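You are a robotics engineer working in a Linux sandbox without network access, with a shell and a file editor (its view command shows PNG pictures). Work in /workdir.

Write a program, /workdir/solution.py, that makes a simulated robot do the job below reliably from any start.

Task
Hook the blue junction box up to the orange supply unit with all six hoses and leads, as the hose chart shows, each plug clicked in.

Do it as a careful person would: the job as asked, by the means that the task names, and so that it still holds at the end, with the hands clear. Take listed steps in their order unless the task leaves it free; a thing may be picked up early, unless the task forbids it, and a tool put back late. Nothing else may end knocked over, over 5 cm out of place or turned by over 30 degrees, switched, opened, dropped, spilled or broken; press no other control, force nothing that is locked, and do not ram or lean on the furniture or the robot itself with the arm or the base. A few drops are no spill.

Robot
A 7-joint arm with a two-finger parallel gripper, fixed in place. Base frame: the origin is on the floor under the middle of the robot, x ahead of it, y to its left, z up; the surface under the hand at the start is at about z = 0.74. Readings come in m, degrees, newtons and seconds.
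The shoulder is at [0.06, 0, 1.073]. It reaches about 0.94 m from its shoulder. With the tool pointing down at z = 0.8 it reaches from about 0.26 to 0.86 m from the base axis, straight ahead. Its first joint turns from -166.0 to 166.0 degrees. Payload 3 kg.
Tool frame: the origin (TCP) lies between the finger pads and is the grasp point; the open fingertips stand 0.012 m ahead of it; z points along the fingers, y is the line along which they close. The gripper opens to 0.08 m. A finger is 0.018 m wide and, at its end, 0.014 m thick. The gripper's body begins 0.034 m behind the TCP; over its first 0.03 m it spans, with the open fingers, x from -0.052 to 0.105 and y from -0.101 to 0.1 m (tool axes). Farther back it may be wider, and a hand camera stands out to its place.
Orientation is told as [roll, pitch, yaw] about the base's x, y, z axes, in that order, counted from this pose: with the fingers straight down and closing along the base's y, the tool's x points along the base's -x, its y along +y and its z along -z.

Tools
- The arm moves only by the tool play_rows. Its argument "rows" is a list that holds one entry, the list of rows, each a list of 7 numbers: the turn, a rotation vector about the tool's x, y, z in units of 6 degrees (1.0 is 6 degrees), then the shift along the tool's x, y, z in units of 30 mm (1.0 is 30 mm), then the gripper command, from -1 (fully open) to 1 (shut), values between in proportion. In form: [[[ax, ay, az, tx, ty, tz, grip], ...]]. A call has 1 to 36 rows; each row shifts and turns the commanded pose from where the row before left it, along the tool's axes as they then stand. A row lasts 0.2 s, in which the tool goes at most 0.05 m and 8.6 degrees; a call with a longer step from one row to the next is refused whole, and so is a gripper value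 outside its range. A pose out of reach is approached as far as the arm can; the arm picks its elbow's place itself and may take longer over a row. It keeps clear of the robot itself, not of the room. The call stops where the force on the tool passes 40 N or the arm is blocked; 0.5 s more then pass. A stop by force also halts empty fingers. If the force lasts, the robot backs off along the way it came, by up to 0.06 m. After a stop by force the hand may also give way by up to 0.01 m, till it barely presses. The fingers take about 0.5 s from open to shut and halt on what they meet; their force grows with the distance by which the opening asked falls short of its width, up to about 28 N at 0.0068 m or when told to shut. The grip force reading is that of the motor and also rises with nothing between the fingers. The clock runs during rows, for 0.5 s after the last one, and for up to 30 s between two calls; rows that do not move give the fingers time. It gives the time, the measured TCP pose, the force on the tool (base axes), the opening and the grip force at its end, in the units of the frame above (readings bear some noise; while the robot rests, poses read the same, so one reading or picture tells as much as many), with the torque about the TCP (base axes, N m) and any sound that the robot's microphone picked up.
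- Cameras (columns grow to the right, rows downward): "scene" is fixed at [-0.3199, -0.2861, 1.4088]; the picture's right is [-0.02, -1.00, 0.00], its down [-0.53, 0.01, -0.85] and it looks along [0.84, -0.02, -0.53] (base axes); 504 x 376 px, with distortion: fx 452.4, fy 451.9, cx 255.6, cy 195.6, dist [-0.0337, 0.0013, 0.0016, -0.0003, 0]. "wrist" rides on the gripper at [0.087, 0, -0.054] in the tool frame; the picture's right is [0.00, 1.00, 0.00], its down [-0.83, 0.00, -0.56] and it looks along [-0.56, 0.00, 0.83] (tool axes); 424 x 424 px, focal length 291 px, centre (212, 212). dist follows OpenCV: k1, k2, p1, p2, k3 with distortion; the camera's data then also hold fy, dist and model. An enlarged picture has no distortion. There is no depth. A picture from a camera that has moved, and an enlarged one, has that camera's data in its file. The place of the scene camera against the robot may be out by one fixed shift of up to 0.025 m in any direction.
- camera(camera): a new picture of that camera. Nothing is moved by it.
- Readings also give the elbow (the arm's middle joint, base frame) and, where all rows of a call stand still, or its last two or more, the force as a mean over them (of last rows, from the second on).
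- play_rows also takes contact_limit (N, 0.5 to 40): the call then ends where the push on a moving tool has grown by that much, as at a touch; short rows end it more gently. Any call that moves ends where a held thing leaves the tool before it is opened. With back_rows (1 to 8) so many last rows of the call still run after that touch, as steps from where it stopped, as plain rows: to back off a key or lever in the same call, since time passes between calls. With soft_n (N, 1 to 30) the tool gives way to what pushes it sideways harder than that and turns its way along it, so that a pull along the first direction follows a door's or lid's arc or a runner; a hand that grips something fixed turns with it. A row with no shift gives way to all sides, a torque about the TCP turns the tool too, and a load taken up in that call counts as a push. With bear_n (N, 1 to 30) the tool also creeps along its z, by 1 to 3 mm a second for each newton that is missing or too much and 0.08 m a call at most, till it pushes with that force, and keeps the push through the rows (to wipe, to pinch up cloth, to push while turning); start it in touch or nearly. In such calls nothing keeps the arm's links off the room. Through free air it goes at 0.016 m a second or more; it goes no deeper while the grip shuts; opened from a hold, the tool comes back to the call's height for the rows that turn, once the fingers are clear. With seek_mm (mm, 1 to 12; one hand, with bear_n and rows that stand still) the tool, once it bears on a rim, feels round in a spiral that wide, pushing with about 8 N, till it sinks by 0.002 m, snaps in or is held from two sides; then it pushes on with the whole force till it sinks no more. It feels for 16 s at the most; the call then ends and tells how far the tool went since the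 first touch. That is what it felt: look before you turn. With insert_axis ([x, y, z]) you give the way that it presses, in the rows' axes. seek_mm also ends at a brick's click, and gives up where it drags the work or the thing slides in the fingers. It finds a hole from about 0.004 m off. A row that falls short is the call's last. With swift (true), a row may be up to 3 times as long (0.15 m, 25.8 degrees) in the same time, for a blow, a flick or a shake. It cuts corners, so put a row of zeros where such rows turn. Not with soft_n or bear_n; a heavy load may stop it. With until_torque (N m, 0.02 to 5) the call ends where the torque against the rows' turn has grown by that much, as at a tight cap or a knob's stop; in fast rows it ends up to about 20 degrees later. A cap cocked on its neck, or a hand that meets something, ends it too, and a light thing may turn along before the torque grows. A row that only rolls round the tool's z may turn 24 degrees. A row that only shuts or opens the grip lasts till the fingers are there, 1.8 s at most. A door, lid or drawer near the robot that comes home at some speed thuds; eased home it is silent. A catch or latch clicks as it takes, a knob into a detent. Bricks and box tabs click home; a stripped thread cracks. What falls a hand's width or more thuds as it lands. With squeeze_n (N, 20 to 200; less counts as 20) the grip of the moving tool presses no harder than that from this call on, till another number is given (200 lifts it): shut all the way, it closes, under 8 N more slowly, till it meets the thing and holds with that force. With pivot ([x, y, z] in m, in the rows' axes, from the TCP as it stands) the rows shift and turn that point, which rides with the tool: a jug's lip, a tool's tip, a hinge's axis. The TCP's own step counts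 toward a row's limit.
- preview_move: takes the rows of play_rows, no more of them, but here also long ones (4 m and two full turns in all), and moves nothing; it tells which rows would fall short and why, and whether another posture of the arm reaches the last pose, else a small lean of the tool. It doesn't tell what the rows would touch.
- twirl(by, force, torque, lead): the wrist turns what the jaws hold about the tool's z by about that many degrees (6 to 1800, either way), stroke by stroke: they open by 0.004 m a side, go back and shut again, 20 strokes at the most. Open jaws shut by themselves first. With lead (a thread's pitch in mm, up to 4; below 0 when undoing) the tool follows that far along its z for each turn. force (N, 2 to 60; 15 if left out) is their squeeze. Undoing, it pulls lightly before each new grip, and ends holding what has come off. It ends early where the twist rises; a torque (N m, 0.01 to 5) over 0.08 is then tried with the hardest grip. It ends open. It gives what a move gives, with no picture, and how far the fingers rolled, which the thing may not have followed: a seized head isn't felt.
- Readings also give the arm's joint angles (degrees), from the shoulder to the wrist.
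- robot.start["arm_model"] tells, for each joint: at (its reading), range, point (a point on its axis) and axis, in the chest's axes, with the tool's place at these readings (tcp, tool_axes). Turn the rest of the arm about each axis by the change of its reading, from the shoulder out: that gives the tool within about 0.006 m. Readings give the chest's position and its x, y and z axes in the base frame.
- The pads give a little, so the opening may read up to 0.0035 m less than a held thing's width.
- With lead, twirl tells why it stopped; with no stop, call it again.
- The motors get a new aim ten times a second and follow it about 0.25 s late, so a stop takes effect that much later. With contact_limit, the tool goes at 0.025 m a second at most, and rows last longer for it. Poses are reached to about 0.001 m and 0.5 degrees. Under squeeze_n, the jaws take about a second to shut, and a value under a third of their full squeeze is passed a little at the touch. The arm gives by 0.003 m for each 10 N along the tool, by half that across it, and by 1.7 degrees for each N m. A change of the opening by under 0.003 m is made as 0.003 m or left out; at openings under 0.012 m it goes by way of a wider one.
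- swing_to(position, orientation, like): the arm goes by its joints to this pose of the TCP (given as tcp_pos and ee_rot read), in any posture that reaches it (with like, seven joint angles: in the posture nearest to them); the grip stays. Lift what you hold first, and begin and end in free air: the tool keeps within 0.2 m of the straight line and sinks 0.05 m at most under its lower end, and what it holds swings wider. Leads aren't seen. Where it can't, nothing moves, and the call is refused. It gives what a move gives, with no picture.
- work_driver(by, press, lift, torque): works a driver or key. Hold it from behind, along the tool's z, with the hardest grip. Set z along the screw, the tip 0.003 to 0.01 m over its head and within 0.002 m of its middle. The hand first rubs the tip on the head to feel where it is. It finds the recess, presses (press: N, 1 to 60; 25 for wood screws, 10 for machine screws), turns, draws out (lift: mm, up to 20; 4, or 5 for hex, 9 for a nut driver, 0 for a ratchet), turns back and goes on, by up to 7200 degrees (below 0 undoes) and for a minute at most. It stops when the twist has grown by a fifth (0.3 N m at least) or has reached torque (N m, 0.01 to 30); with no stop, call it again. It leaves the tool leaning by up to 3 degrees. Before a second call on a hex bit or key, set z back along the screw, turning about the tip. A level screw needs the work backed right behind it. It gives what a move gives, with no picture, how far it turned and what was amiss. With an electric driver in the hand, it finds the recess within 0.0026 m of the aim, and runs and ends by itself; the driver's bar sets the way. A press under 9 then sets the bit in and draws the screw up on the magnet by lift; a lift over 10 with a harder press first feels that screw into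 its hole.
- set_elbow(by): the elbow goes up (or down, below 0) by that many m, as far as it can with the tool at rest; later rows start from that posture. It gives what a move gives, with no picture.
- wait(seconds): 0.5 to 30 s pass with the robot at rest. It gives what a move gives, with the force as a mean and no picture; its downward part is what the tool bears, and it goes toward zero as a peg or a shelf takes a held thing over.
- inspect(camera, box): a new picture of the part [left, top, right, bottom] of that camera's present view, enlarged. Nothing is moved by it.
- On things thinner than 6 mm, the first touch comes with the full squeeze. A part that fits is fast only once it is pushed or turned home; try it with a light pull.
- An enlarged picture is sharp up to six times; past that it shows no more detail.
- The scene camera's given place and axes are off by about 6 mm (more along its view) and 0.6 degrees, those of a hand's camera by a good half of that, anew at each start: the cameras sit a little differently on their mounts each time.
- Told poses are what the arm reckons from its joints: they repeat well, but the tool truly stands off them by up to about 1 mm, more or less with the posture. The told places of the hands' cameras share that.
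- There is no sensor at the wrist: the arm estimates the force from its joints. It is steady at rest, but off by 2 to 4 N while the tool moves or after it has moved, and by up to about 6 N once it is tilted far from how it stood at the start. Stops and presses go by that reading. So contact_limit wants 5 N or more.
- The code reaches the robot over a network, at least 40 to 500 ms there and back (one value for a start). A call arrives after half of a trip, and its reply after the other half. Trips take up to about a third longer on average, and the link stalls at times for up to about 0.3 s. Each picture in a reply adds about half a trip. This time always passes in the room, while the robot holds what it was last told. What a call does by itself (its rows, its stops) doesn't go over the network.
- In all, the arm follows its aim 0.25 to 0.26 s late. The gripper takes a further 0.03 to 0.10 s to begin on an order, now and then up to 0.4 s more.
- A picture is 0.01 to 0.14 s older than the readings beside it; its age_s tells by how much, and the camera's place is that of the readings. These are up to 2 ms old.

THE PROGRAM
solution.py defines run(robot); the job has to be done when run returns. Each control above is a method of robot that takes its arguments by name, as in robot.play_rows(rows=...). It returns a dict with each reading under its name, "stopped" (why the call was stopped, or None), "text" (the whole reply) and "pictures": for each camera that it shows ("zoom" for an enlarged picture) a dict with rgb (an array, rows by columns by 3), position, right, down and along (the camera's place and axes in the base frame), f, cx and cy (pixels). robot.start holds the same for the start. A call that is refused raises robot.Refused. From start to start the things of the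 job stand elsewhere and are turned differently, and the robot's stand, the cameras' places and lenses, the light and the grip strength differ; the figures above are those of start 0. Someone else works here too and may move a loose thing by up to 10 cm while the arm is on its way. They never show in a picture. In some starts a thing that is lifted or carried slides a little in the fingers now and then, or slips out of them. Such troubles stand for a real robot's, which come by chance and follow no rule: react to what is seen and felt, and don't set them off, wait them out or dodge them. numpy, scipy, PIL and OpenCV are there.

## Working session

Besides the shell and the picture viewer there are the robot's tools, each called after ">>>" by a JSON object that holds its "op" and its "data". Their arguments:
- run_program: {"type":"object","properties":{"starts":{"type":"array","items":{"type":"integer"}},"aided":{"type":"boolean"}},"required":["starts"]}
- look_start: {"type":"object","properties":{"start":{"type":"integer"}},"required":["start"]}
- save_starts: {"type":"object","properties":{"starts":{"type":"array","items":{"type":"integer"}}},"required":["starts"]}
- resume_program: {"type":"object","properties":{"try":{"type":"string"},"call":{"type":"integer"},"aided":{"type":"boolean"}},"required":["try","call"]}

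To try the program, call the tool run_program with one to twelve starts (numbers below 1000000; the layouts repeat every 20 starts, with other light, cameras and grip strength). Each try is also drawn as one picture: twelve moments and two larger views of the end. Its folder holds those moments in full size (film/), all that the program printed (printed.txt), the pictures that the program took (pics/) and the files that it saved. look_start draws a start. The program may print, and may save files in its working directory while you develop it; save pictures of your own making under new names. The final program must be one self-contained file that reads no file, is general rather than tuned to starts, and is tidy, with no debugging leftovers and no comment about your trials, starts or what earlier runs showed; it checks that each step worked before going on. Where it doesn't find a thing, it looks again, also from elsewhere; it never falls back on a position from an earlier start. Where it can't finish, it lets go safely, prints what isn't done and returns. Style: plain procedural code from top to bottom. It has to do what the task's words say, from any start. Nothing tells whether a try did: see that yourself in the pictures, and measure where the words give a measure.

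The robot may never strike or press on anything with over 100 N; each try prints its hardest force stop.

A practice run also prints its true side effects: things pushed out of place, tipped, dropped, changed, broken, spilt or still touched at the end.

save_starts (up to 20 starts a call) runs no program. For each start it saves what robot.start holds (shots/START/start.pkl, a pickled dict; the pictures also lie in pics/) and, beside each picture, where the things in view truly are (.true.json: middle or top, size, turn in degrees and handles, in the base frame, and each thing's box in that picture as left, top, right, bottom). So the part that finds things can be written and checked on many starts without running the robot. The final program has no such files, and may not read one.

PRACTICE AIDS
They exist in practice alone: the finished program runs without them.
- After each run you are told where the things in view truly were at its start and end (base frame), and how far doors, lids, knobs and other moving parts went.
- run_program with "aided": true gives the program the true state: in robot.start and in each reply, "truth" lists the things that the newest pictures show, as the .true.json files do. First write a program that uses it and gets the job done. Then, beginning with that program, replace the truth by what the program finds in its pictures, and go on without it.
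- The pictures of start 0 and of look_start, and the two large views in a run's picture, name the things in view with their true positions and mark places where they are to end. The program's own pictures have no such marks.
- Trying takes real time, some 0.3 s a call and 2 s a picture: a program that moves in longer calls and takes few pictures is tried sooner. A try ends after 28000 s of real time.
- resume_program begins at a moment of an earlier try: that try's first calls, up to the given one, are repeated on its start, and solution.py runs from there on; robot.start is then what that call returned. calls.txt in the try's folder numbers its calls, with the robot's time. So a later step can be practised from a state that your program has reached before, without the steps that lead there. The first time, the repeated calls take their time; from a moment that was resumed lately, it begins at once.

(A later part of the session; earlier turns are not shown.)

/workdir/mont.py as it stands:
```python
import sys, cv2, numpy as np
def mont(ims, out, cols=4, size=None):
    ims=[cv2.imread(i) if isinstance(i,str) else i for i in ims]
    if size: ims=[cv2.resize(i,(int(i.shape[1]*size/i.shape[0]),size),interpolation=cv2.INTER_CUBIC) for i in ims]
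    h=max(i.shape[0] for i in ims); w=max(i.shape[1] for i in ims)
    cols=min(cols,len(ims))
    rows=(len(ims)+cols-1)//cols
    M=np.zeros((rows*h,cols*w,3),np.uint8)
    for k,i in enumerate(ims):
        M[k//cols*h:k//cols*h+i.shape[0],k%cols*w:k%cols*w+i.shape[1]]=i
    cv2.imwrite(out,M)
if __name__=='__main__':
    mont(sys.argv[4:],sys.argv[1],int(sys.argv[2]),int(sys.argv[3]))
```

```bash
cd /workdir && cat p3_plan.py
```

```text
# ---------------------------------------------------------------- room for the hand

def hand_points(opening):
    """Points on the fingers and on the hand's body, in the tool frame."""
    fingers = [(x, side * (opening / 2 + share * thickness), z)
               for side in (-1, 1) for share in (0, 0.5, 1) for x in (-0.009, 0, 0.009)
               for z, thickness in ((0.012, 0.014), (-0.004, 0.017), (-0.02, 0.026))]
    across = np.linspace(-0.101, 0.101, 19)
    body = [corners((-0.02, 0, 0.02), across, (-0.034,)), corners((-0.029, 0.029), across[::6], (-0.06, -0.095)),
            corners((-0.0525, -0.036), (-0.016, 0, 0.016), (-0.045,)), 0.05 * heading(np.arange(0, 360, 45)) - 0.17 * UP,
            corners((0.06, 0.08, 0.0996), (-0.014, 0, 0.014), (-0.0503,)), corners((0.114,), (-0.014, 0, 0.014), (-0.067,))]
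    return np.array(fingers), np.concatenate(body)


def placed(points, p, axes):
    return p[..., None, :] + points @ np.swapaxes(axes, -1, -2)


def cells(points):
    index = np.clip(np.rint((points[..., :2] - MAP_CORNER) / CELL), 0, np.array(MAP_SHAPE) - 1).astype(int)
    return index[..., 0], index[..., 1]


def grown(heights, margin):
    return cv2.dilate(heights, disc(margin / CELL + 0.01))


def height_map(points, radius):
    heights = np.zeros(MAP_SHAPE, np.float32)
    np.maximum.at(heights, cells(points), points[:, 2] + radius)
    return grown(heights, radius)


def plug_map(colour, pose):
    size = PLUGS[colour]
    body = plug_point(pose, np.arange(0.7 * size["radius"], size["body"] - 0.7 * size["radius"], CELL))
    return np.maximum(height_map(body, size["radius"]),
                      height_map(plug_point(pose, np.arange(0.004 - size["pin"], size["end"], CELL)), 0.005))


def fixed_map(state):
    """The heights of the boxes and of the plugs that are in."""
    heights = np.zeros(MAP_SHAPE, np.float32)
    for name, box in BOXES.items():
        for spans in (FOOT, box["spans"]):
            part = box_part(state, name, *spans)
            cv2.fillConvexPoly(heights, cv2.convexHull(np.column_stack(cells(part)[::-1]).astype(np.int32)), spans[2][1])
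    for name, colour in state["seated"]:
        heights = np.maximum(heights, plug_map(colour, port_pose(state, name, colour)))
    return grown(heights, 0.002)


def obstacles(state, scene, colours=COLOURS):
    """Height maps for the fingers and for the hand's body, which may press on a raised hose a little.
    They hold what is fixed and the hoses of `colours`, and come with growing margins."""
    firm, soft = fixed_map(state), np.zeros(MAP_SHAPE, np.float32)
    for colour in colours:
        soft = np.maximum(soft, height_map(scene["points"][colour], PLUGS[colour]["hose"]))
    for plug in scene["plugs"]:
        if plug["colour"] in colours:
            firm = np.maximum(firm, plug_map(plug["colour"], plug["pose"]))
    yielded = np.minimum(soft, np.maximum(0.012, soft - 0.02))
    return [[grown(np.maximum(firm, hoses), margin) for hoses in (soft, yielded)] for margin in MARGINS]


def all_but(colour):
    return [other for other in COLOURS if other != colour]


def overlap(heights, points):
    return np.max(heights[cells(points)] - points[..., 2], -1)


def room(state, maps, p, axes, opening):
    """How freely the hand fits at tool poses: from 0 to 1 as the margins allow, -1 if it clashes or can't reach."""
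    parts = [placed(points, p, axes) for points in hand_points(opening)]
    depths = np.array([np.maximum(*map(overlap, layers, parts)) for layers in maps])
    reached = (stretch(state, p, axes) < 0.70) & (abs(wrist_twist(state, p, yaw_of(axes[..., 1]) - 90)) < 152)
    return np.where((depths[0] < 0.002) & reached, np.clip(1 - depths / 0.004, 0, 1).mean(0), -1)


def between_fingers(heights, p, axes, opening):
    """Whether closing the fingers would catch something that is in the map."""
    gap = corners((-0.009, 0, 0.009), np.linspace(-0.5, 0.5, 11) * opening, (0.012,))
    return overlap(heights, placed(gap, p, axes)) > 0.0035


# ---------------------------------------------------------------- planning

def plug_grip(colour, pose):
    """The hand's lean against the plug and its distance behind the collar: the camera has to stay
    above the table now, and the hand's front off the panel later."""
    tilt = np.minimum(PLUGS[colour]["tilt"], 26 - pose[..., 4])
    front = 0.0525 * np.cos(np.radians(tilt)) - 0.045 * np.sin(np.radians(tilt))
    return tilt, np.maximum(PLUGS[colour]["hold"], front + 0.004)


def holding(colour, pose, tilt, hold):
    """The tool pose that holds a plug at `pose`."""
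    yaw, pitch = pose[..., 3], pose[..., 4]
    p = pose[..., :3] - hold[..., None] * heading(yaw, pitch) + PLUGS[colour]["rise"] * heading(yaw, pitch + 90)
    p[..., 2] = np.maximum(p[..., 2], tip_depth(tilt + pitch) + 0.0007)
    return p, hand_axes(yaw, tilt + pitch)


def tip_depth(tilt):
    return 0.012 * np.cos(np.radians(tilt)) + 0.009 * abs(np.sin(np.radians(tilt)))


def grasp_room(state, maps, colour, pose, opening):
    """Like `room`, for taking plugs by the body and turning them the short way to face the panel."""
    tilt, hold = plug_grip(colour, pose)
    p, axes = holding(colour, pose, tilt, hold)
    short_way = abs(wrist_twist(state, p, 0) - wrap(pose[..., 3])) < 152
    return np.where(short_way & (hold < PLUGS[colour]["body"] + 0.001), room(state, maps, p, axes, opening), -1)


def plan_grasp(state, scene, plug):
    """The best opening for taking a plug by its body, or None if there is no room."""
    colour, pose = plug["colour"], plug["pose"]
    maps = obstacles(state, dict(scene, plugs=[other for other in scene["plugs"] if other is not plug]))
    others = obstacles(state, scene, all_but(colour))[0][0]
    options = [(float(grasp_room(state, maps, colour, pose, opening)) + 20 * opening, opening)
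               for opening in 2 * PLUGS[colour]["radius"] + np.array([0.005, 0.008, 0.012])
               if not between_fingers(others, *holding(colour, pose, *plug_grip(colour, pose)), opening)]
    return max(options)[1] if options and max(options)[0] > 0 else None


def plan_pinches(state, scene, plug, spread):
    """Ways to take a plug's hose between the fingertips, the best first; `spread` shuffles them.
    The hand may stand askew to the hose, which lets it come closer to the panels."""
    colour, hose, size = plug["colour"], plug["hose"], PLUGS[plug["colour"]]
    maps = obstacles(state, scene)
    own = height_map(plug_point(plug["pose"], np.arange(0, size["body"] - 0.004, CELL)), 0.004)
    others = np.maximum(obstacles(state, scene, all_but(colour))[0][0], own)
    steps, flips, tilts = corners(range(int(size["end"] * 100) + 1, min(len(hose) - 1, 31)), (0, 180), (8, 16, 25)).reshape(-1, 3).T
    steps = steps.astype(int)
    pinches = []
    for skew, berth in itertools.product((0, 20, -20, 35, -35, 48, -48, 58, -58, 65, -65), (0.004, 0.007)):
        opening = min(0.08, 2 * (size["hose"] + berth + 0.009 * abs(np.sin(np.radians(skew)))) / np.cos(np.radians(skew)))
        yaws = yaw_of(hose[steps - 1] - hose[steps + 1]) + skew + flips
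        axes = hand_axes(yaws, tilts)
        p = hose[steps] * [1, 1, 0] + np.outer(np.maximum(hose[steps, 2] - size["hose"] - 0.003, 0) + 0.0007 + tip_depth(tilts), UP)
        caught = between_fingers(others, p, axes, opening)
        free = np.where(caught, -1, room(state, maps, p, axes, opening))
        cost = (0.15 * steps + 0.006 * abs(skew) + 0.01 * tilts + 0.001 * flips - free - 60 * berth
                + spread * state["dice"].random(len(steps)))
        pinches += [dict(cost=cost[k], step=steps[k], p=p[k], yaw=yaws[k], skew=skew, tilt=tilts[k], flip=flips[k], opening=opening)
                    for k in np.flatnonzero(free >= 0)]
    return sorted(pinches, key=lambda pinch: pinch["cost"])


def bend_length(start, start_way, end, end_way):
    """About how much hose it takes to leave `start` and arrive at `end` in the given directions."""
    chord = end - start
    bends = [np.arccos(np.clip(np.sum(unit(chord) * way, -1), -1, 1)) for way in (start_way, end_way)]
    return np.linalg.norm(chord, axis=-1) + sum(0.06 * (bend - np.sin(bend)) for bend in bends)


def slack(state, colour, point, way, behind):
    """The hose to spare if its point `behind` the loose collar were at `point`, leaving along `way`."""
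    end = PLUGS[colour]["end"]
    for name in BOXES:
        if (name, colour) in state["seated"]:
            port = port_pose(state, name, colour)
            return HOSE_LENGTH + end - behind - bend_length(point, way, plug_point(port, end), heading(port[3]))
    return np.full(np.shape(point)[:-1], HOSE_LENGTH)


def plan_place(state, scene, plug, pinch, spread):
    """Where to lay a pinched hose so that its plug can be taken by the body, or at least lies more
    in the open: (cost, tool pose), or None. The hose is springy: it wants to point away from the
    part that stays on the table, and keeps only about half of any other turn."""
    def plug_poses(points, turns):
        front = points + np.linalg.norm(ahead) * heading(yaw_of(ahead) + turns)
        return np.column_stack([front[:, :2], np.full(len(turns), size["radius"]), plug["pose"][3] + turns, 0 * turns])

    colour, size, hose, step = plug["colour"], PLUGS[plug["colour"]], plug["hose"] * [1, 1, 0], pinch["step"]
    ahead, way = hose[0] - hose[step], pinch["yaw"] - pinch["skew"] - pinch["flip"]
    anchor = hose[min(step + 26, len(hose) - 1)] + 0.01 * max(step + 27 - len(hose), 0) * unit(hose[-1] - hose[-4])
    x, y, twist = corners(np.arange(-0.2, 0.121, 0.006), np.arange(-0.18, 0.181, 0.015), np.arange(-45, 46, 15)).T
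    points, distance = hose[step] + np.column_stack([x, y, 0 * x]), np.hypot(x, y)
    swing = 1.3 * wrap(yaw_of(points - anchor) - yaw_of(hose[step] - anchor))
    pushed = np.linalg.norm(hose[step] - anchor) - np.linalg.norm(points - anchor, axis=1)
    laid, sprung = plug_poses(points, swing + twist), plug_poses(points, swing + twist / 2)
    p = points + (tip_depth(pinch["tilt"]) + 0.002) * UP
    axes = hand_axes(way + swing + twist + pinch["flip"], pinch["tilt"])

    maps, fixed = obstacles(state, scene, all_but(colour)), obstacles(state, scene, [])
    line = laid[:, None, :3] - np.arange(-size["pin"], size["end"] + 0.03, 0.007)[:, None] * heading(laid[:, 3])[:, None]
    under = maps[3][0][cells(line)]
    body = under[:, :int((size["pin"] + size["body"]) / 0.007) + 1].max(1)
    cost = (4 * distance + 12 * np.maximum(pushed, 0) + 0.0015 * step * abs(twist) + 0.005 * abs(swing)
            + 0.3 * under.any(1) + 0.7 * (body > 0) + 2 * (body > 0.013)
            + 8 * np.maximum(sprung[:, 0] + 0.16, 0) * ramp(abs(sprung[:, 1]), 0.46, 0.42)
            + spread * state["dice"].random(len(x)))
    turned = wrist_twist(state, p, yaw_of(axes[:, :, 1]) - 90) - wrist_twist(state, pinch["p"], pinch["yaw"])
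    keep = np.flatnonzero(on_table(line, 0.025).all(1) & (body < 0.1) & (abs(turned) < 150) & (distance > 0.02 + 0.03 * spread)
                          & (slack(state, colour, points, -heading(way + swing + twist), 0.01 * step) > 0))
    keep = keep[room(state, fixed[::3], p[keep], axes[keep], 0.02) > 0.9]
    if not len(keep):
        return None
    for poses in (laid[keep], sprung[keep]):
        poses[:, 2] += 0.004 * (body[keep] > 0)
        free = grasp_room(state, maps, colour, poses, 2 * size["radius"] + 0.006)
        cost[keep] -= (free >= 0) * (1 + free)
    best = keep[cost[keep].argmin()]
    return cost[best], (p[best], axes[best]), laid[best], sprung[best]


def plan_rake(state, scene, plug, spread):
    """A tool pose that sets one open finger down between the panel and the hose, or None."""
    fixed, others = obstacles(state, scene, []), obstacles(state, scene, all_but(plug["colour"]))
    options = []
    for (k, point), side in itertools.product(enumerate(plug["hose"]), (-1, 1)):
        axes = hand_axes(side * 15, 27)
        edge = axes @ [0.009, -side * 0.044, 0.012]
        p = np.array([-RAKE_BERTH, point[1] - edge[1], 0.001 - edge[2]])
        hooked = p[0] + edge[0] - point[0] - 0.007 * (k < 5)
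        if k > 1 and point[0] > -0.06 and room(state, fixed[:1], p - [0.004, 0, 0], axes, 0.08) >= 0:
            p[0] -= max(hooked - 0.014, 0)
            free = room(state, others, p - [0.004, 0, 0], axes, 0.08) >= 0
            options.append((0.04 * k + 150 * max(0.008 - hooked, 0) - 0.5 * free + spread * state["dice"].random(), p, axes))
    return min(options, key=lambda option: option[0])[1:] if options else None


def order_of_work(state, scene):
    """The loose plugs, each with its box, in the order in which to take them on. Those near the
    panels come first, unless they would be in the way of others once they are in. A hose is begun
    at its inner port, which leaves its other end out in the open."""
    ends = []
    for colour in COLOURS:
        plugs = sorted((plug for plug in scene["plugs"] if plug["colour"] == colour), key=lambda plug: -plug["pose"][1])
        names = open_ports(state, colour)
        for plug, name in zip(plugs, names if len(plugs) == len(names) else [names[int(plug["pose"][1] < 0)] for plug in plugs]):
            side = port_pose(state, name, colour)[1]
            sleeves = [other["hose"][5] for other in scene["plugs"] if other["colour"] != colour]
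            in_the_way = sum(ramp(x, -0.22, -0.1) * ramp(abs(y - side), 0.11, 0.05) for x, y, _ in sleeves)
            cost = (-10 * plug["hose"][:25, 0].mean() + 3 * in_the_way + 5 * abs(side) * (len(names) == 2)
                    + 0.5 * (plan_grasp(state, scene, plug) is None) + 0.3 * max(state["tries"][name, colour] - 2, 0))
            ends.append((cost, plug, name))
    NOTE("order", *["%s-%s %.1f" % (plug["colour"], name[0], cost) for cost, plug, name in sorted(ends, key=lambda end: end[0])][:5])
    return [end[1:] for end in sorted(ends, key=lambda end: end[0])]
```

```bash
cd /workdir && cat p4_act.py p9_dev.py
```

```text
# ---------------------------------------------------------------- looking over the table

def open_ports(state, colour):
    return [name for name in BOXES if (name, colour) not in state["seated"]]


def settled(scene, colour, pose):
    """A plug that nothing holds up lies level on the table."""
    size = PLUGS[colour]
    line = plug_point(pose, np.arange(-size["pin"], size["end"] + 0.03, 0.004))
    height = plug_point(pose, 0.03)[2] - size["radius"]
    others = np.concatenate([scene["points"][other] for other in all_but(colour)])
    alone = not np.any(cdist(others[:, :2], line[:, :2]) < 0.006)
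    if alone and height < 0.004 and abs(pose[4]) < 9 or height < 0.001:
        return np.array([pose[0], pose[1], size["radius"], pose[3], 0])
    return pose


def read_table(state, views):
    """The hoses and the loose plugs that the views show."""
    clouds = {colour: hose_points(state, views, colour) for colour in COLOURS}
    plugs = []
    for colour, points in clouds.items():
        found = [pose for match, pose in find_plugs(views, colour, points) if match > 0.62]
        plugs += [dict(colour=colour, pose=pose, hose=trace_hose(points, colour, pose)) for pose in found[:len(open_ports(state, colour))]]
    known = [(plug["colour"], plug["pose"]) for plug in plugs] + [(colour, port_pose(state, name, colour)) for name, colour in state["seated"]]
    for colour, pose in known:
        size = PLUGS[colour]
        line = plug_point(pose, np.arange(-size["pin"], size["end"] - 0.004, CELL))
        for other in {colour, "black", "white", "yellow"}:
            apart = cdist(clouds[other][:, :3] * [1, 1, 0.3], line * [1, 1, 0.3]).min(1)
            clouds[other] = clouds[other][apart > size["radius"] + 0.001]
    scene = dict(points=clouds, plugs=plugs)
    for plug in plugs:
        plug["pose"] = settled(scene, plug["colour"], plug["pose"])
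    return scene


def survey(state):
    rise(state)
    set_grip(state, 0.08)
    return read_table(state, [with_classes(state, picture) for picture in survey_pictures(state)])


def enlarged_view(state, eye, target):
    travel(state, look_pose(state, eye, target))
    middle = len(state["robot"].start["pictures"]["wrist"]["rgb"]) // 2
    reply = state["robot"].inspect(camera="wrist", box=[middle - 52] * 2 + [middle + 52] * 2)
    return as_view(state, reply["pictures"]["zoom"], state["mount"])


def look_closely(state, plug):
    """Measures a plug's pose in enlarged views from three sides. False if it doesn't show clearly where it was."""
    target = plug_point(plug["pose"], 0.02)
    above = np.array([min(target[0], -0.06), target[1], 0.335])
    eyes = [above - [0, 0.17 * np.sign(above[1]), 0], above + [0.15 if above[0] < -0.21 else -0.16, 0, 0], above]
    pose, match = refine_plug([enlarged_view(state, eye, target) for eye in eyes], plug["colour"], plug["pose"])
    NOTE("close", pose, match, "change", (pose - plug["pose"]) * [1000, 1000, 1000, 1, 1])
    if match < 0.4 or np.linalg.norm(plug_point(pose, 0.02) - target) > 0.01:
        return False
    plug["pose"] = pose
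    return True


# ---------------------------------------------------------------- handling

def shifted(pose, x=0.0, y=0.0, z=0.0):
    return pose[0] + [x, y, z], pose[1]


def facing(axes):
    """The level direction in which the fingers lean."""
    return unit(np.cross(axes[:, 1], UP))


def rise(state):
    p, axes = state["aim"]
    if p[2] < TRAVEL_HEIGHT:
        move(state, (np.array([p[0] - 0.015 * (p[0] > -0.13), p[1], TRAVEL_HEIGHT]), axes))


def carry(state, goal, reach, height):
    """Lifts what the hand holds, which juts out by `reach`, and takes it to above the goal,
    drawing back from the boxes and their plugs as far as need be."""
    start, fixed = state["aim"], grown(fixed_map(state), 0.008)
    lifted, above = [shifted(pose, z=max(height - pose[0][2], 0)) for pose in (start, goal)]
    path = poses_between(state, start, lifted, 0.03) + poses_between(state, lifted, above, 0.02)
    for k, (p, axes) in enumerate(path):
        held = p + np.outer(np.linspace(0, reach, 8), facing(axes)) - min(0.025, p[2] - 0.001) * UP
        points = np.concatenate([placed(np.concatenate(hand_points(0.02)), p, axes), held])
        backs = np.arange(0, 0.2, 0.004)
        clear = overlap(fixed, points - np.outer(backs, [1, 0, 0])[:, None]) < 0.002
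        path[k] = shifted((p, axes), x=-backs[clear.argmax()])
    return move(state, *path)


def lower(state, pose):
    """Lowers the hand gently onto a pose and returns how far above it the hand came to rest."""
    if move(state, shifted(pose, z=0.022), step=0.025):
        move(state, pose, step=0.004, contact_limit=8)
    return tool_pose(state)[0][2] - pose[0][2]


def reach_down(state, pose, opening):
    """Brings the opened hand down onto a pose from above. False if it didn't get there."""
    rise(state)
    if not travel(state, shifted(pose, x=-0.004, z=max(TRAVEL_HEIGHT - pose[0][2], 0.03))):
        return False
    set_grip(state, opening)
    above = lower(state, pose) if move(state, shifted(pose, x=-0.004, z=0.06)) else 1
    NOTE("down", above, state["reply"]["contact_force"], state["reply"]["finger_gap"])
    return above < 0.0035


def let_go(state):
    """Opens the fingers a little and draws them up."""
    set_grip(state, min(state["reply"]["finger_gap"] + 0.012, 0.08))
    move(state, shifted(state["aim"], z=0.04), step=0.02)


def seat(state, colour, pose):
    """Pushes the held plug into its port, where the tool would be at `pose`. True if it clicked home."""
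    def short():
        return (pose[0] - tool_pose(state)[0]) @ inward

    pin, inward = PLUGS[colour]["pin"], facing(pose[1])
    state["heard"] = ""
    move(state, (pose[0] + 0.004 * inward, pose[1]), step=0.002, contact_limit=8)
    NOTE("touch", short(), state["reply"]["contact_force"], state["reply"]["finger_gap"], state["heard"])
    for again in (False, True):
        if "snap" not in state["heard"] and (again or short() > 0.005):
            play(state, [[0.0] * 6 + [state["grip"]]] * 10, bear_n=26, seek_mm=7, insert_axis=(pose[1].T @ inward).tolist())
            state["aim"] = tool_pose(state)
            NOTE("seek", (tool_pose(state)[0] - pose[0]) * 1000, state["reply"]["contact_force"], state["heard"])
        if "snap" not in state["heard"] and short() < 0.005:
            move(state, (state["aim"][0] + (short() + 0.010) * inward, pose[1]), step=0.0012, contact_limit=26)
            NOTE("push", (tool_pose(state)[0] - pose[0]) * 1000, state["reply"]["contact_force"], state["heard"])
    return "snap" in state["heard"]


def connect(state, plug, name, opening):
    """Takes a plug by its body and clicks it into its port on a box."""
    colour, size = plug["colour"], PLUGS[plug["colour"]]
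    tilt, hold = plug_grip(colour, plug["pose"])
    grasp = holding(colour, plug["pose"], tilt, hold)
    if not reach_down(state, grasp, opening):
        return False
    offset = turn("zy", [-plug["pose"][3], plug["pose"][4]]) @ (tool_pose(state)[0] - plug["pose"][:3])
    gap = set_grip(state, 0)
    NOTE("grasp", gap, opening, tilt, hold, offset * 1000)
    if abs(gap - 2 * size["radius"] + 0.002) > 0.003:
        let_go(state)
        return False
    port = port_pose(state, name, colour)
    for roll in (0, 5, -5, 10, -10, 15, -15):
        rolled = turn("xz", [roll, port[3]])
        pose = port[:3] + rolled @ (offset * [1, 0, 1]), rolled @ hand_axes(0, tilt)
        if stretch(state, *pose) < 0.70:
            break
    before = shifted(pose, x=-size["pin"] - 0.010)
    if carry(state, before, hold + size["pin"], CARRY_HEIGHT) and move(state, before, step=0.015, rest=1) and seat(state, colour, pose):
        state["seated"].add((name, colour))
        p, axes = tool_pose(state)
        move(state, shifted(state["aim"], x=-0.5 * max((state["aim"][0] - p)[0], 0)))
        set_grip(state, 2 * size["radius"] + 0.012)
        move(state, (state["aim"][0] - 0.04 * axes[:, 2], axes), step=0.02)
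        return True
    if state["reply"]["finger_gap"] > 0.003:
        move(state, shifted(state["aim"], x=-0.025), step=0.01)
        carry(state, grasp, hold + size["pin"], CARRY_HEIGHT)
        lower(state, grasp)
    let_go(state)
    return False


def shift_hose(state, plug, pinch, goal):
    """Pinches a hose and lays it down at the goal."""
    if reach_down(state, (pinch["p"], hand_axes(pinch["yaw"], pinch["tilt"])), pinch["opening"]):
        gap = set_grip(state, 0)
        NOTE("pinch", gap)
        if gap > 0.002:
            reach = (0.01 * pinch["step"] + PLUGS[plug["colour"]]["pin"]) * np.cos(np.radians(pinch["flip"]))
            if carry(state, goal, reach * (pinch["step"] <= 12), PINCH_HEIGHT):
                lower(state, goal)
        let_go(state)


def rake(state, pose):
    """Draws a hose away from the panel with one finger."""
    reach_down(state, pose, 0.08)
    if tool_pose(state)[0][2] < pose[0][2] + 0.025:
        move(state, shifted(state["aim"], x=-0.045), step=0.004)
        NOTE("raked", state["reply"]["contact_force"])


def clear_plug(state, scene, plug, spread):
    """Moves a plug that can't be taken where it lies towards a better place. False if no way is seen."""
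    pinches = plan_pinches(state, scene, plug, spread)
    places = []
    for flip in (0, 180):
        for pinch in [pinch for pinch in pinches if pinch["flip"] == flip][:1]:
            place = plan_place(state, scene, plug, pinch, spread)
            places += [(pinch["cost"] + place[0], pinch, *place[1:])] if place else []
    if places:
        cost, pinch, goal, laid, sprung = min(places, key=lambda place: place[0])
        NOTE("shift", plug["colour"], pinch, "to", laid, sprung[3], cost, show=(pinch, goal, laid))
        shift_hose(state, plug, pinch, goal)
        return True
    hook = plan_rake(state, scene, plug, spread)
    if hook:
        NOTE("rake", plug["colour"], hook[0], show=(None, hook, None))
        rake(state, hook)
    return bool(hook)


# ---------------------------------------------------------------- the job

def take_step(state, scene):
    """Connects a plug, or moves one so that it can be connected. False if there is no way to do either."""
    for plug, name in order_of_work(state, scene):
        end = name, plug["colour"]
        state["tries"][end] += 1
        NOTE("target", *end, plug["pose"], "try", state["tries"][end], "trace", len(plug["hose"]))
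        measured = look_closely(state, plug)
        if not measured and state["tries"][end] % 2:
            return True
        opening = measured and end not in state["balked"] and plan_grasp(state, scene, plug)
        state["balked"].discard(end)
        if opening:
            NOTE("connect", plug["colour"], show=(None, holding(plug["colour"], plug["pose"], *plug_grip(plug["colour"], plug["pose"])), None))
            if not connect(state, plug, name, opening):
                NOTE("FAILED")
                state["balked"].add(end)
            return True
        if clear_plug(state, scene, plug, min(0.3 * (state["tries"][end] - 1), 1.2)):
            return True
        NOTE("NO WAY")
    return False


def run(robot):
    state = new_state(robot)
    if not find_boxes(state):
        print("Not done: the two boxes were not found.")
        return
    for _ in range(MAX_STEPS):
        scene = survey(state)
        SCENE(state, scene)
        if len(state["seated"]) == 12 or not take_step(state, scene):
            break
    print("seated", len(state["seated"]))


import pickle, os, time
np.set_printoptions(precision=3, suppress=True, linewidth=200)
def say(*a):
    with open('notes.txt','a') as f: print(*a,file=f)
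PAL = np.array([[0,200,0],[0,0,255],[255,255,255],[200,0,200],[255,80,0],[0,220,255]], float)
DEV = dict(n=0, step=0, log=[], c=Counter())
def top_px(p): return np.stack([(0.55-p[...,1])*1000, (0.03-p[...,0])*1000], -1)
def draw_plug_top(im, c, pose, col):
    z=PLUGS[c]; l=heading(pose[3]+90)*z['radius']; a,b=plug_point(pose,0.0),plug_point(pose,z['body'])
    cv2.polylines(im,[top_px(np.array([a+l,b+l,b-l,a-l,plug_point(pose,-z['pin'])])).astype(np.int32)],True,col,1)
def SCENE(state, scene):
    DEV['step'] += 1; DEV['state'] = state
    im=np.full((400,1100,3),70,np.uint8)
    for x in (0,-0.35): cv2.line(im,(0,int((0.03-x)*1000)),(5000,int((0.03-x)*1000)),(0,0,0),1)
    for k,c in enumerate(COLOURS):
        for p in scene['points'][c]: cv2.circle(im,tuple(top_px(p).astype(int).tolist()),1,tuple(PAL[k]),-1)
    for p in scene['plugs']: draw_plug_top(im,p['colour'],p['pose'],tuple(PAL[COLOURS.index(p['colour'])]))
    for n,c in state['seated']: draw_plug_top(im,c,port_pose(state,n,c),tuple(PAL[COLOURS.index(c)]))
    cv2.putText(im,str(DEV['step']),(3,22),0,0.8,(255,255,0),2)
    DEV['im']=im; cv2.imwrite('top%02d.png'%DEV['step'],im)
    pickle.dump(dict(state={k:v for k,v in state.items() if k!='robot'},scene={k:v for k,v in scene.items() if k!='views'},n=DEV['n']),open('scene%02d.pkl'%DEV['step'],'wb'))
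    say('--- step',DEV['step'],'call',DEV['n'],'t',state['reply']['time_s'],'plugs',len(scene['plugs']),'seated',len(state['seated']))
def NOTE(*a, show=None):
    def f(v):
        if isinstance(v,dict): return ' '.join('%s=%s'%(k,f(x)) for k,x in v.items())
        return '%.4g'%v if isinstance(v,(float,np.floating)) else str(v)
    say(' ',' '.join(map(f,a))); DEV['c'][a[0]]+=1
    if show:
        im=DEV['im']; pinch,goal,target=show
        for pose,g,col in ([((pinch['p'],hand_axes(pinch['yaw'],pinch['tilt'])),pinch['opening'],(255,255,0))] if pinch else [])+[(goal,0.08 if a[0]=='rake' else 0.02,(120,200,255))]:
            for pts in hand_points(g):
                for p in placed(pts,*pose): cv2.circle(im,tuple(top_px(p).astype(int).tolist()),1,col,-1)
        if target is not None: draw_plug_top(im,a[1],target,(120,200,255))
        cv2.putText(im,'%s %s'%a[:2],(50,22),0,0.7,(255,255,0),2); cv2.imwrite('top%02d.png'%DEV['step'],im)
class Logged:
    def __init__(s,r): s.r=r; s.start=r.start; s.Refused=r.Refused; DEV['log'].append(('start',{},r.start))
    def __getattr__(s,name):
        def call(**k):
            DEV['n']+=1
            try: out=getattr(s.r,name)(**k)
            except s.Refused as e:
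                say('  REFUSED',DEV['n'],name,e); DEV['log'].append((name,k,str(e))); raise
            DEV['log'].append((name,k,out))
            if out.get('stopped') and not any(w in str(out['stopped']) for w in ('as was asked','it sank','snap')): say('  STOP',DEV['n'],name,out['stopped'][:110],out.get('contact_force'),out.get('joint angles'))
            if out.get('heard') and out['heard']!='snap': say('  HEARD',DEV['n'],out['heard'])
            return out
        return call
_run=run
def run(robot):
    t=time.time()
    try: _run(Logged(robot))
    finally:
        pickle.dump(DEV['log'],open('log.pkl','wb')); print('real',int(time.time()-t),'steps',DEV['step'],{k:v for k,v in DEV['c'].items() if k in ('shift','rake','FAILED','NO WAY','seek')})
```

View /workdir/start0/pics/000_scene.png

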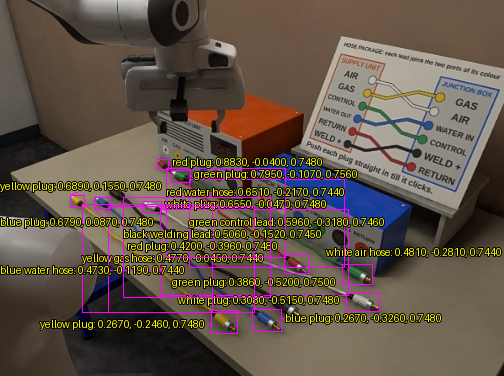

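```bash
cd /workdir && cat dv.py e2.py tops.sh nt.sh build.sh; ls runs runs/014_* | head -60; ls shots
```

```text
import pickle,cv2,numpy as np,json,time
from sol import *
from mont import mont
np.set_printoptions(precision=4,suppress=True,linewidth=160)
PAL=np.array([[0,200,0],[0,0,255],[255,255,255],[200,0,200],[255,80,0],[0,220,255]],float)
def paint(cl): return (cl@PAL).clip(0,255).astype(np.uint8)
def load(s,run='010'):
    d=pickle.load(open(f'runs/{run}_start{s}/survey.pkl','rb')); return d['state'],d['pics']
def truth(s,st):
    import glob
    out=[]
    for f in sorted(glob.glob(f'shots/{s%20}/pics/*.true.json')):
        for t in json.load(open(f))['things']:
            if t['name'].endswith('plug'):
                p=to_bench(st,np.array(t['centre']))
                if all(np.linalg.norm(p-q[1])>0.003 for q in out): out.append((t['name'].split()[0],p,t['yaw']+90-yaw_of(st['frame'][:,0]),t['tilt']))
    return out
def log(run): return pickle.load(open(f'runs/{run}/log.pkl','rb'))
def scn(run,k):
    d=pickle.load(open(f'runs/{run}/scene{k:02d}.pkl','rb')); return d['state'],d['scene'],d['n']
def cams(L,a,b): return [(i,L[i][2]) for i in range(a,min(b,len(L))) if L[i][0]=='camera']
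def vpaint(v): 
    im=paint(np.dstack([v['classes'][c] for c in COLOURS])); im[v['clear']==0]=60; return im
def overlay(v,c,pose,im=None,k=1):
    im=v['rgb'][:,:,::-1].copy() if im is None else im
    z=PLUGS[c]; a=heading(pose[3],pose[4]); l=heading(pose[3]+90); u=np.cross(a,l); t=np.linspace(0,2*np.pi,24)
    for s,r in ((-z['pin'],z['pin_radius']),(0,z['radius']),(COLLAR,z['radius']),(z['body'],z['radius']),(z['end'],z['hose'])):
        cv2.polylines(im,[((project(v,plug_point(pose,s)+r*(np.outer(np.cos(t),l)+np.outer(np.sin(t),u)))*k+(k-1)/2)*16).astype(np.int32)],True,(255,255,0),1,cv2.LINE_AA,4)
    return im
def true_plug(st,reply,c,near):
    T=[t for t in reply.get('truth',[]) if t['name']==c+' plug']
    T=[(to_bench(st,np.array(t['centre'])),t['yaw']+90-yaw_of(st['frame'][:,0]),t['tilt']-90,t['size']) for t in T]
    T=[t for t in T if np.linalg.norm(t[0]-near)<0.04]
    return T[0] if T else None
import os,sys
from dv import *
import sol
os.chdir('v'); open('notes.txt','w')
for fn in ('connect','shift_hose','rake','look_closely'): setattr(sol,fn,lambda *a:True)
ims=[]
for s in map(int,sys.argv[1:]):
    os.chdir('..'); st,pics=load(s); os.chdir('v'); st.update(seated=set(),balked=set(),tries=Counter(),dice=np.random.default_rng(0))
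    t=time.time(); sc=read_table(st,[with_classes(st,p) for p in pics]); SCENE(st,sc); t1=time.time()
    take_step(st,sc); say(s,t1-t,time.time()-t1,[(p['colour'][:3],plan_grasp(st,sc,p) is not None) for p in sc['plugs'] if plan_grasp(st,sc,p) is None]); ims.append(DEV['im'])
mont(ims,'m.png',2,330)
#!/bin/bash
# tops.sh RUN [first last size cols]
f=$(ls runs/$1/top*.png | sed -n "${2:-1},${3:-12}p"); python3 mont.py v/m.png ${5:-3} ${4:-230} $f
#!/bin/bash
# nt.sh RUN first last : condensed notes
awk -v a=${2:-1} -v b=${3:-99} '/^--- step/{s=$3} s>=a&&s<=b' runs/$1/notes.txt | grep -v -e 'as was asked' -e 'it sank' -e '  order' -e '  touch' -e '  grasp' -e '  connect' | sed -e 's/  */ /g' -e 's/change.*//' -e 's/cost=[-0-9.]* //' | cut -c1-200
#!/bin/bash
cd /workdir; cat p1_base.py p2_see.py p3_plan.py p4_act.py p9_dev.py > sol.py; cp sol.py solution.py
runs:
002_start15
003_start6
004_start6
005_start10
005_start13
005_start15
005_start6
006_start6
007_start6
008_start14
009_start6
010_start11
010_start12
010_start15
010_start18
010_start2
010_start20
010_start27
010_start3
010_start5
010_start9
011_start5
011_start9
012_start12
012_start2
012_start7
012_start9
013_start12
014_start12
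014_start15
014_start18
014_start2
014_start20
014_start27
014_start3
014_start5

runs/014_start12:
calls.txt
film
film.png
log.pkl
notes.txt
pics
printed.txt
scene01.pkl
scene02.pkl
scene03.pkl
scene04.pkl
scene05.pkl
scene06.pkl
scene07.pkl
scene08.pkl
scene09.pkl
scene10.pkl
scene11.pkl
scene12.pkl
scene13.pkl
scene14.pkl
0
1
10
11
12
13
14
15
16
17
18
19
2
3
4
5
6
7
8
9
```

```bash
cd /workdir
./build.sh && time python3 e2.py 20 2 3 5 27 9 11 12 15 18 && cut -c1-200 v/notes.txt | grep -v -e order -e shift -e target
```

```text
--- step 1 call 0 t 46.9 plugs 12 seated 0
  connect black
20 1.6570141315460205 0.775644063949585 [('gre', False), ('gre', False), ('red', False), ('red', False), ('whi', False)]
--- step 2 call 0 t 46.6 plugs 12 seated 0
  connect white
2 1.5414605140686035 0.6998600959777832 [('gre', False), ('gre', False), ('red', False), ('red', False), ('whi', False)]
--- step 3 call 0 t 35.6 plugs 12 seated 0
3 1.628467082977295 1.4852709770202637 [('gre', False), ('gre', False), ('whi', False), ('whi', False), ('blu', False)]
--- step 4 call 0 t 40.2 plugs 12 seated 0
  connect black
5 1.6252408027648926 0.6777088642120361 [('gre', False), ('gre', False), ('bla', False)]
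--- step 5 call 0 t 45.7 plugs 12 seated 0
  connect black
27 1.5009407997131348 0.6760172843933105 [('gre', False), ('gre', False), ('red', False), ('red', False)]
--- step 6 call 0 t 39.4 plugs 12 seated 0
  connect white
9 1.5460221767425537 0.717059850692749 [('gre', False), ('gre', False), ('red', False), ('red', False)]
--- step 7 call 0 t 47.1 plugs 12 seated 0
  connect white
11 1.5269982814788818 0.6701552867889404 [('gre', False), ('gre', False), ('red', False), ('red', False), ('whi', False), ('bla', False)]
--- step 8 call 0 t 48.8 plugs 12 seated 0
  connect white
12 1.6454665660858154 0.7268450260162354 [('gre', False), ('gre', False), ('red', False), ('bla', False), ('blu', False)]
--- step 9 call 0 t 40.7 plugs 12 seated 0
15 1.5720548629760742 1.3605151176452637 [('gre', False), ('gre', False), ('red', False), ('whi', False), ('bla', False)]
--- step 10 call 0 t 46.3 plugs 12 seated 0
  connect white
18 1.6335103511810303 0.6855154037475586 [('gre', False), ('gre', False), ('red', False), ('whi', False)]
real	0m34.112s
user	0m36.807s
sys	0m0.288s
```

View /workdir/v/m.png

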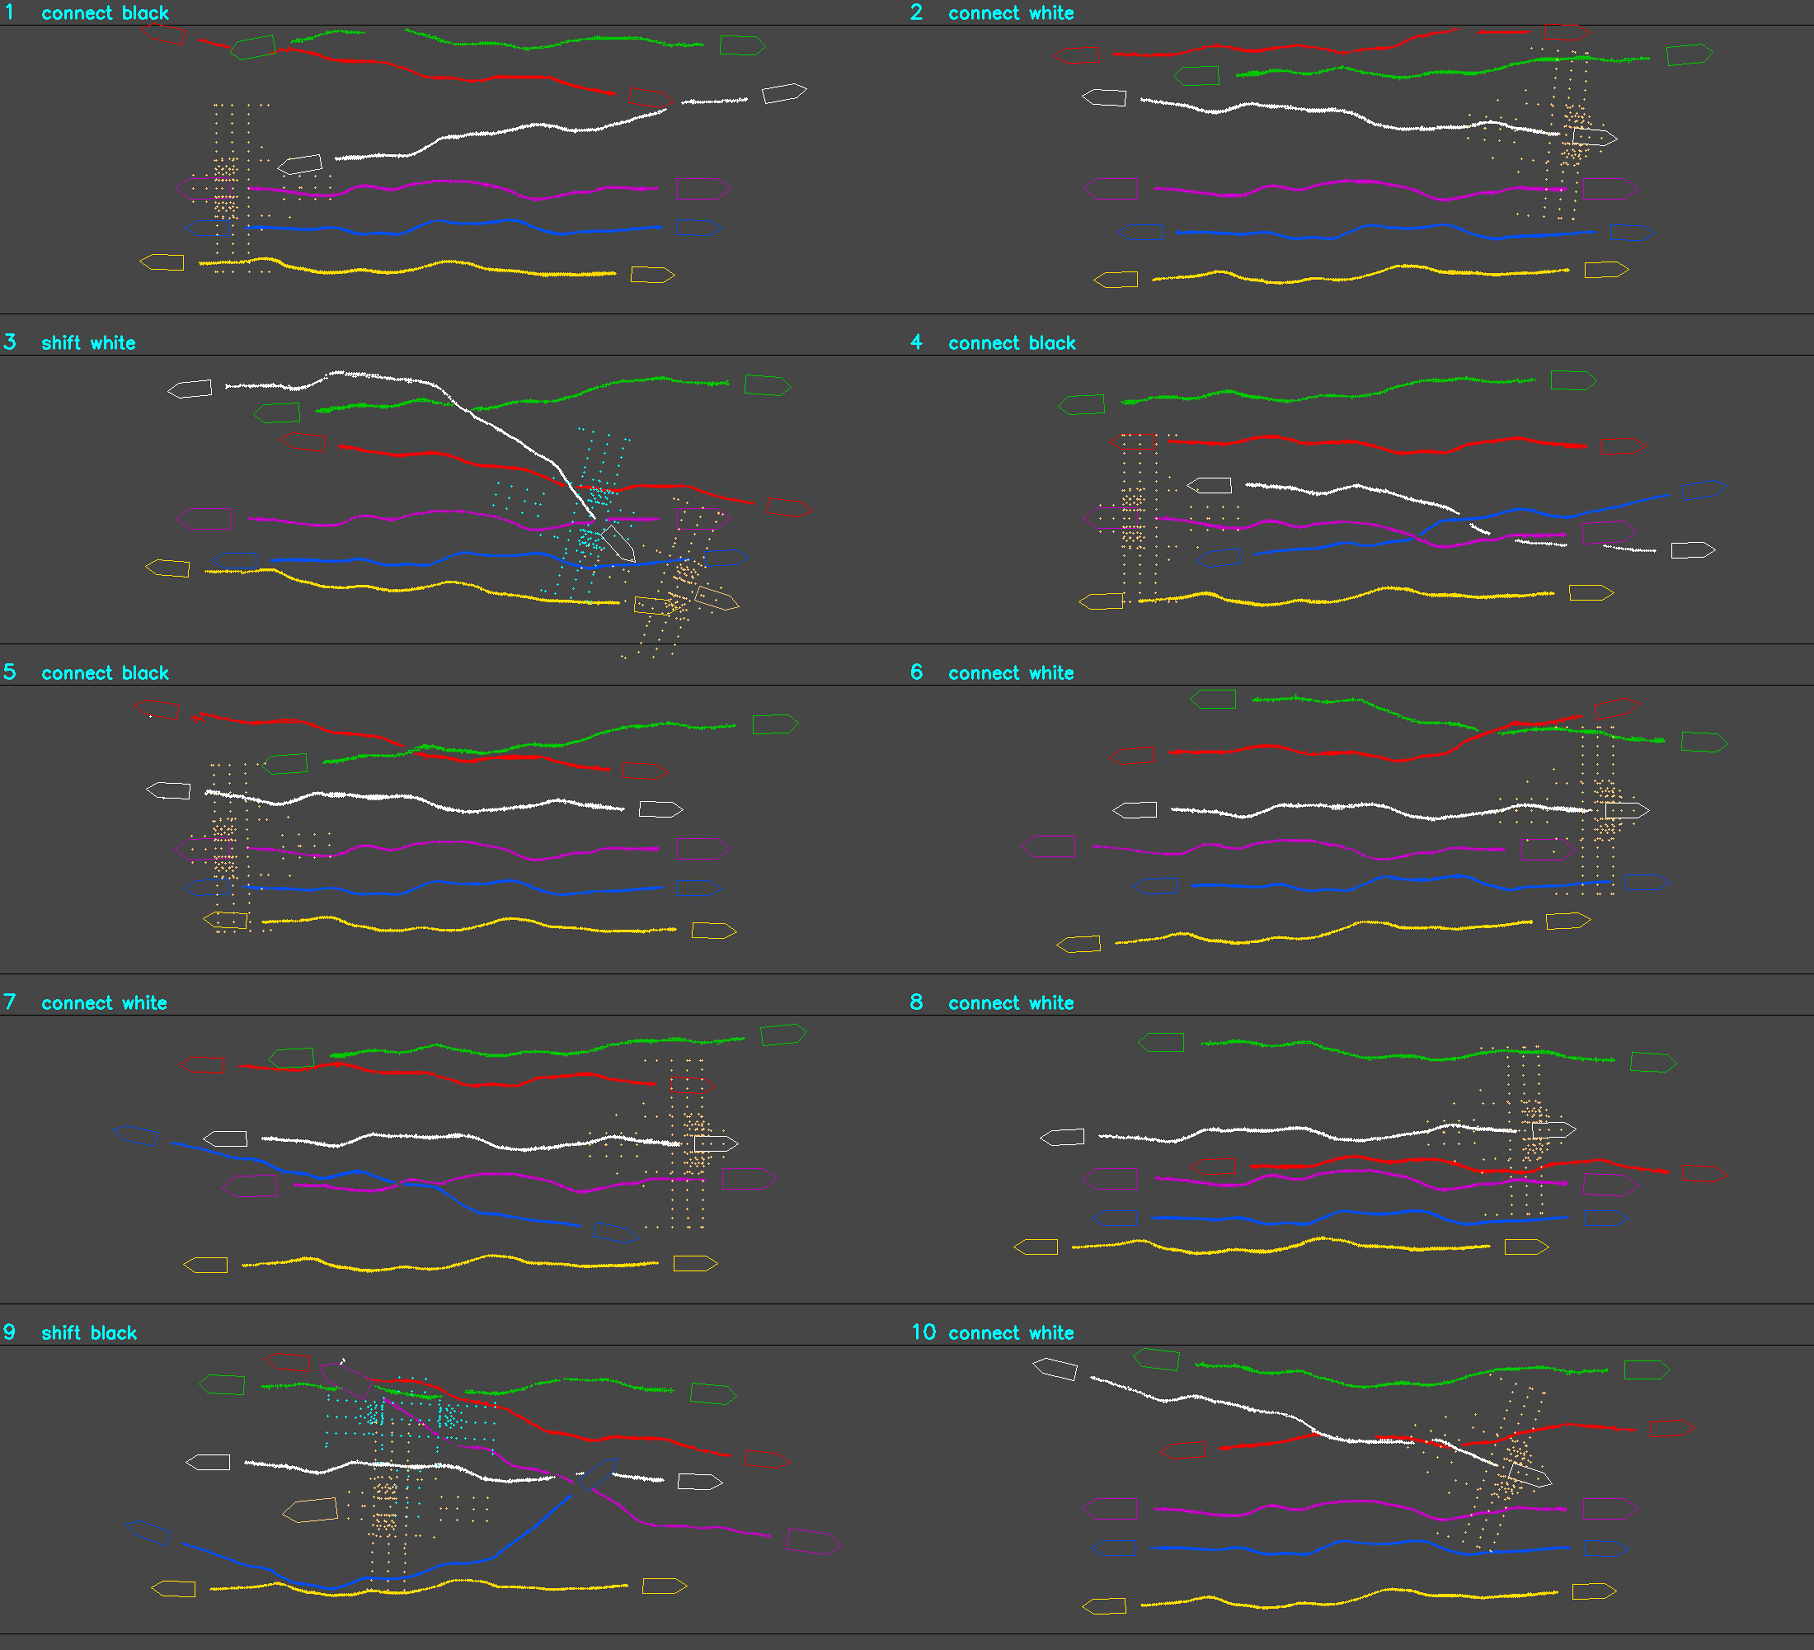

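```bash
cd /workdir && ./tops.sh 014_start27 1 18 230 3
```

```text
(no output)
```

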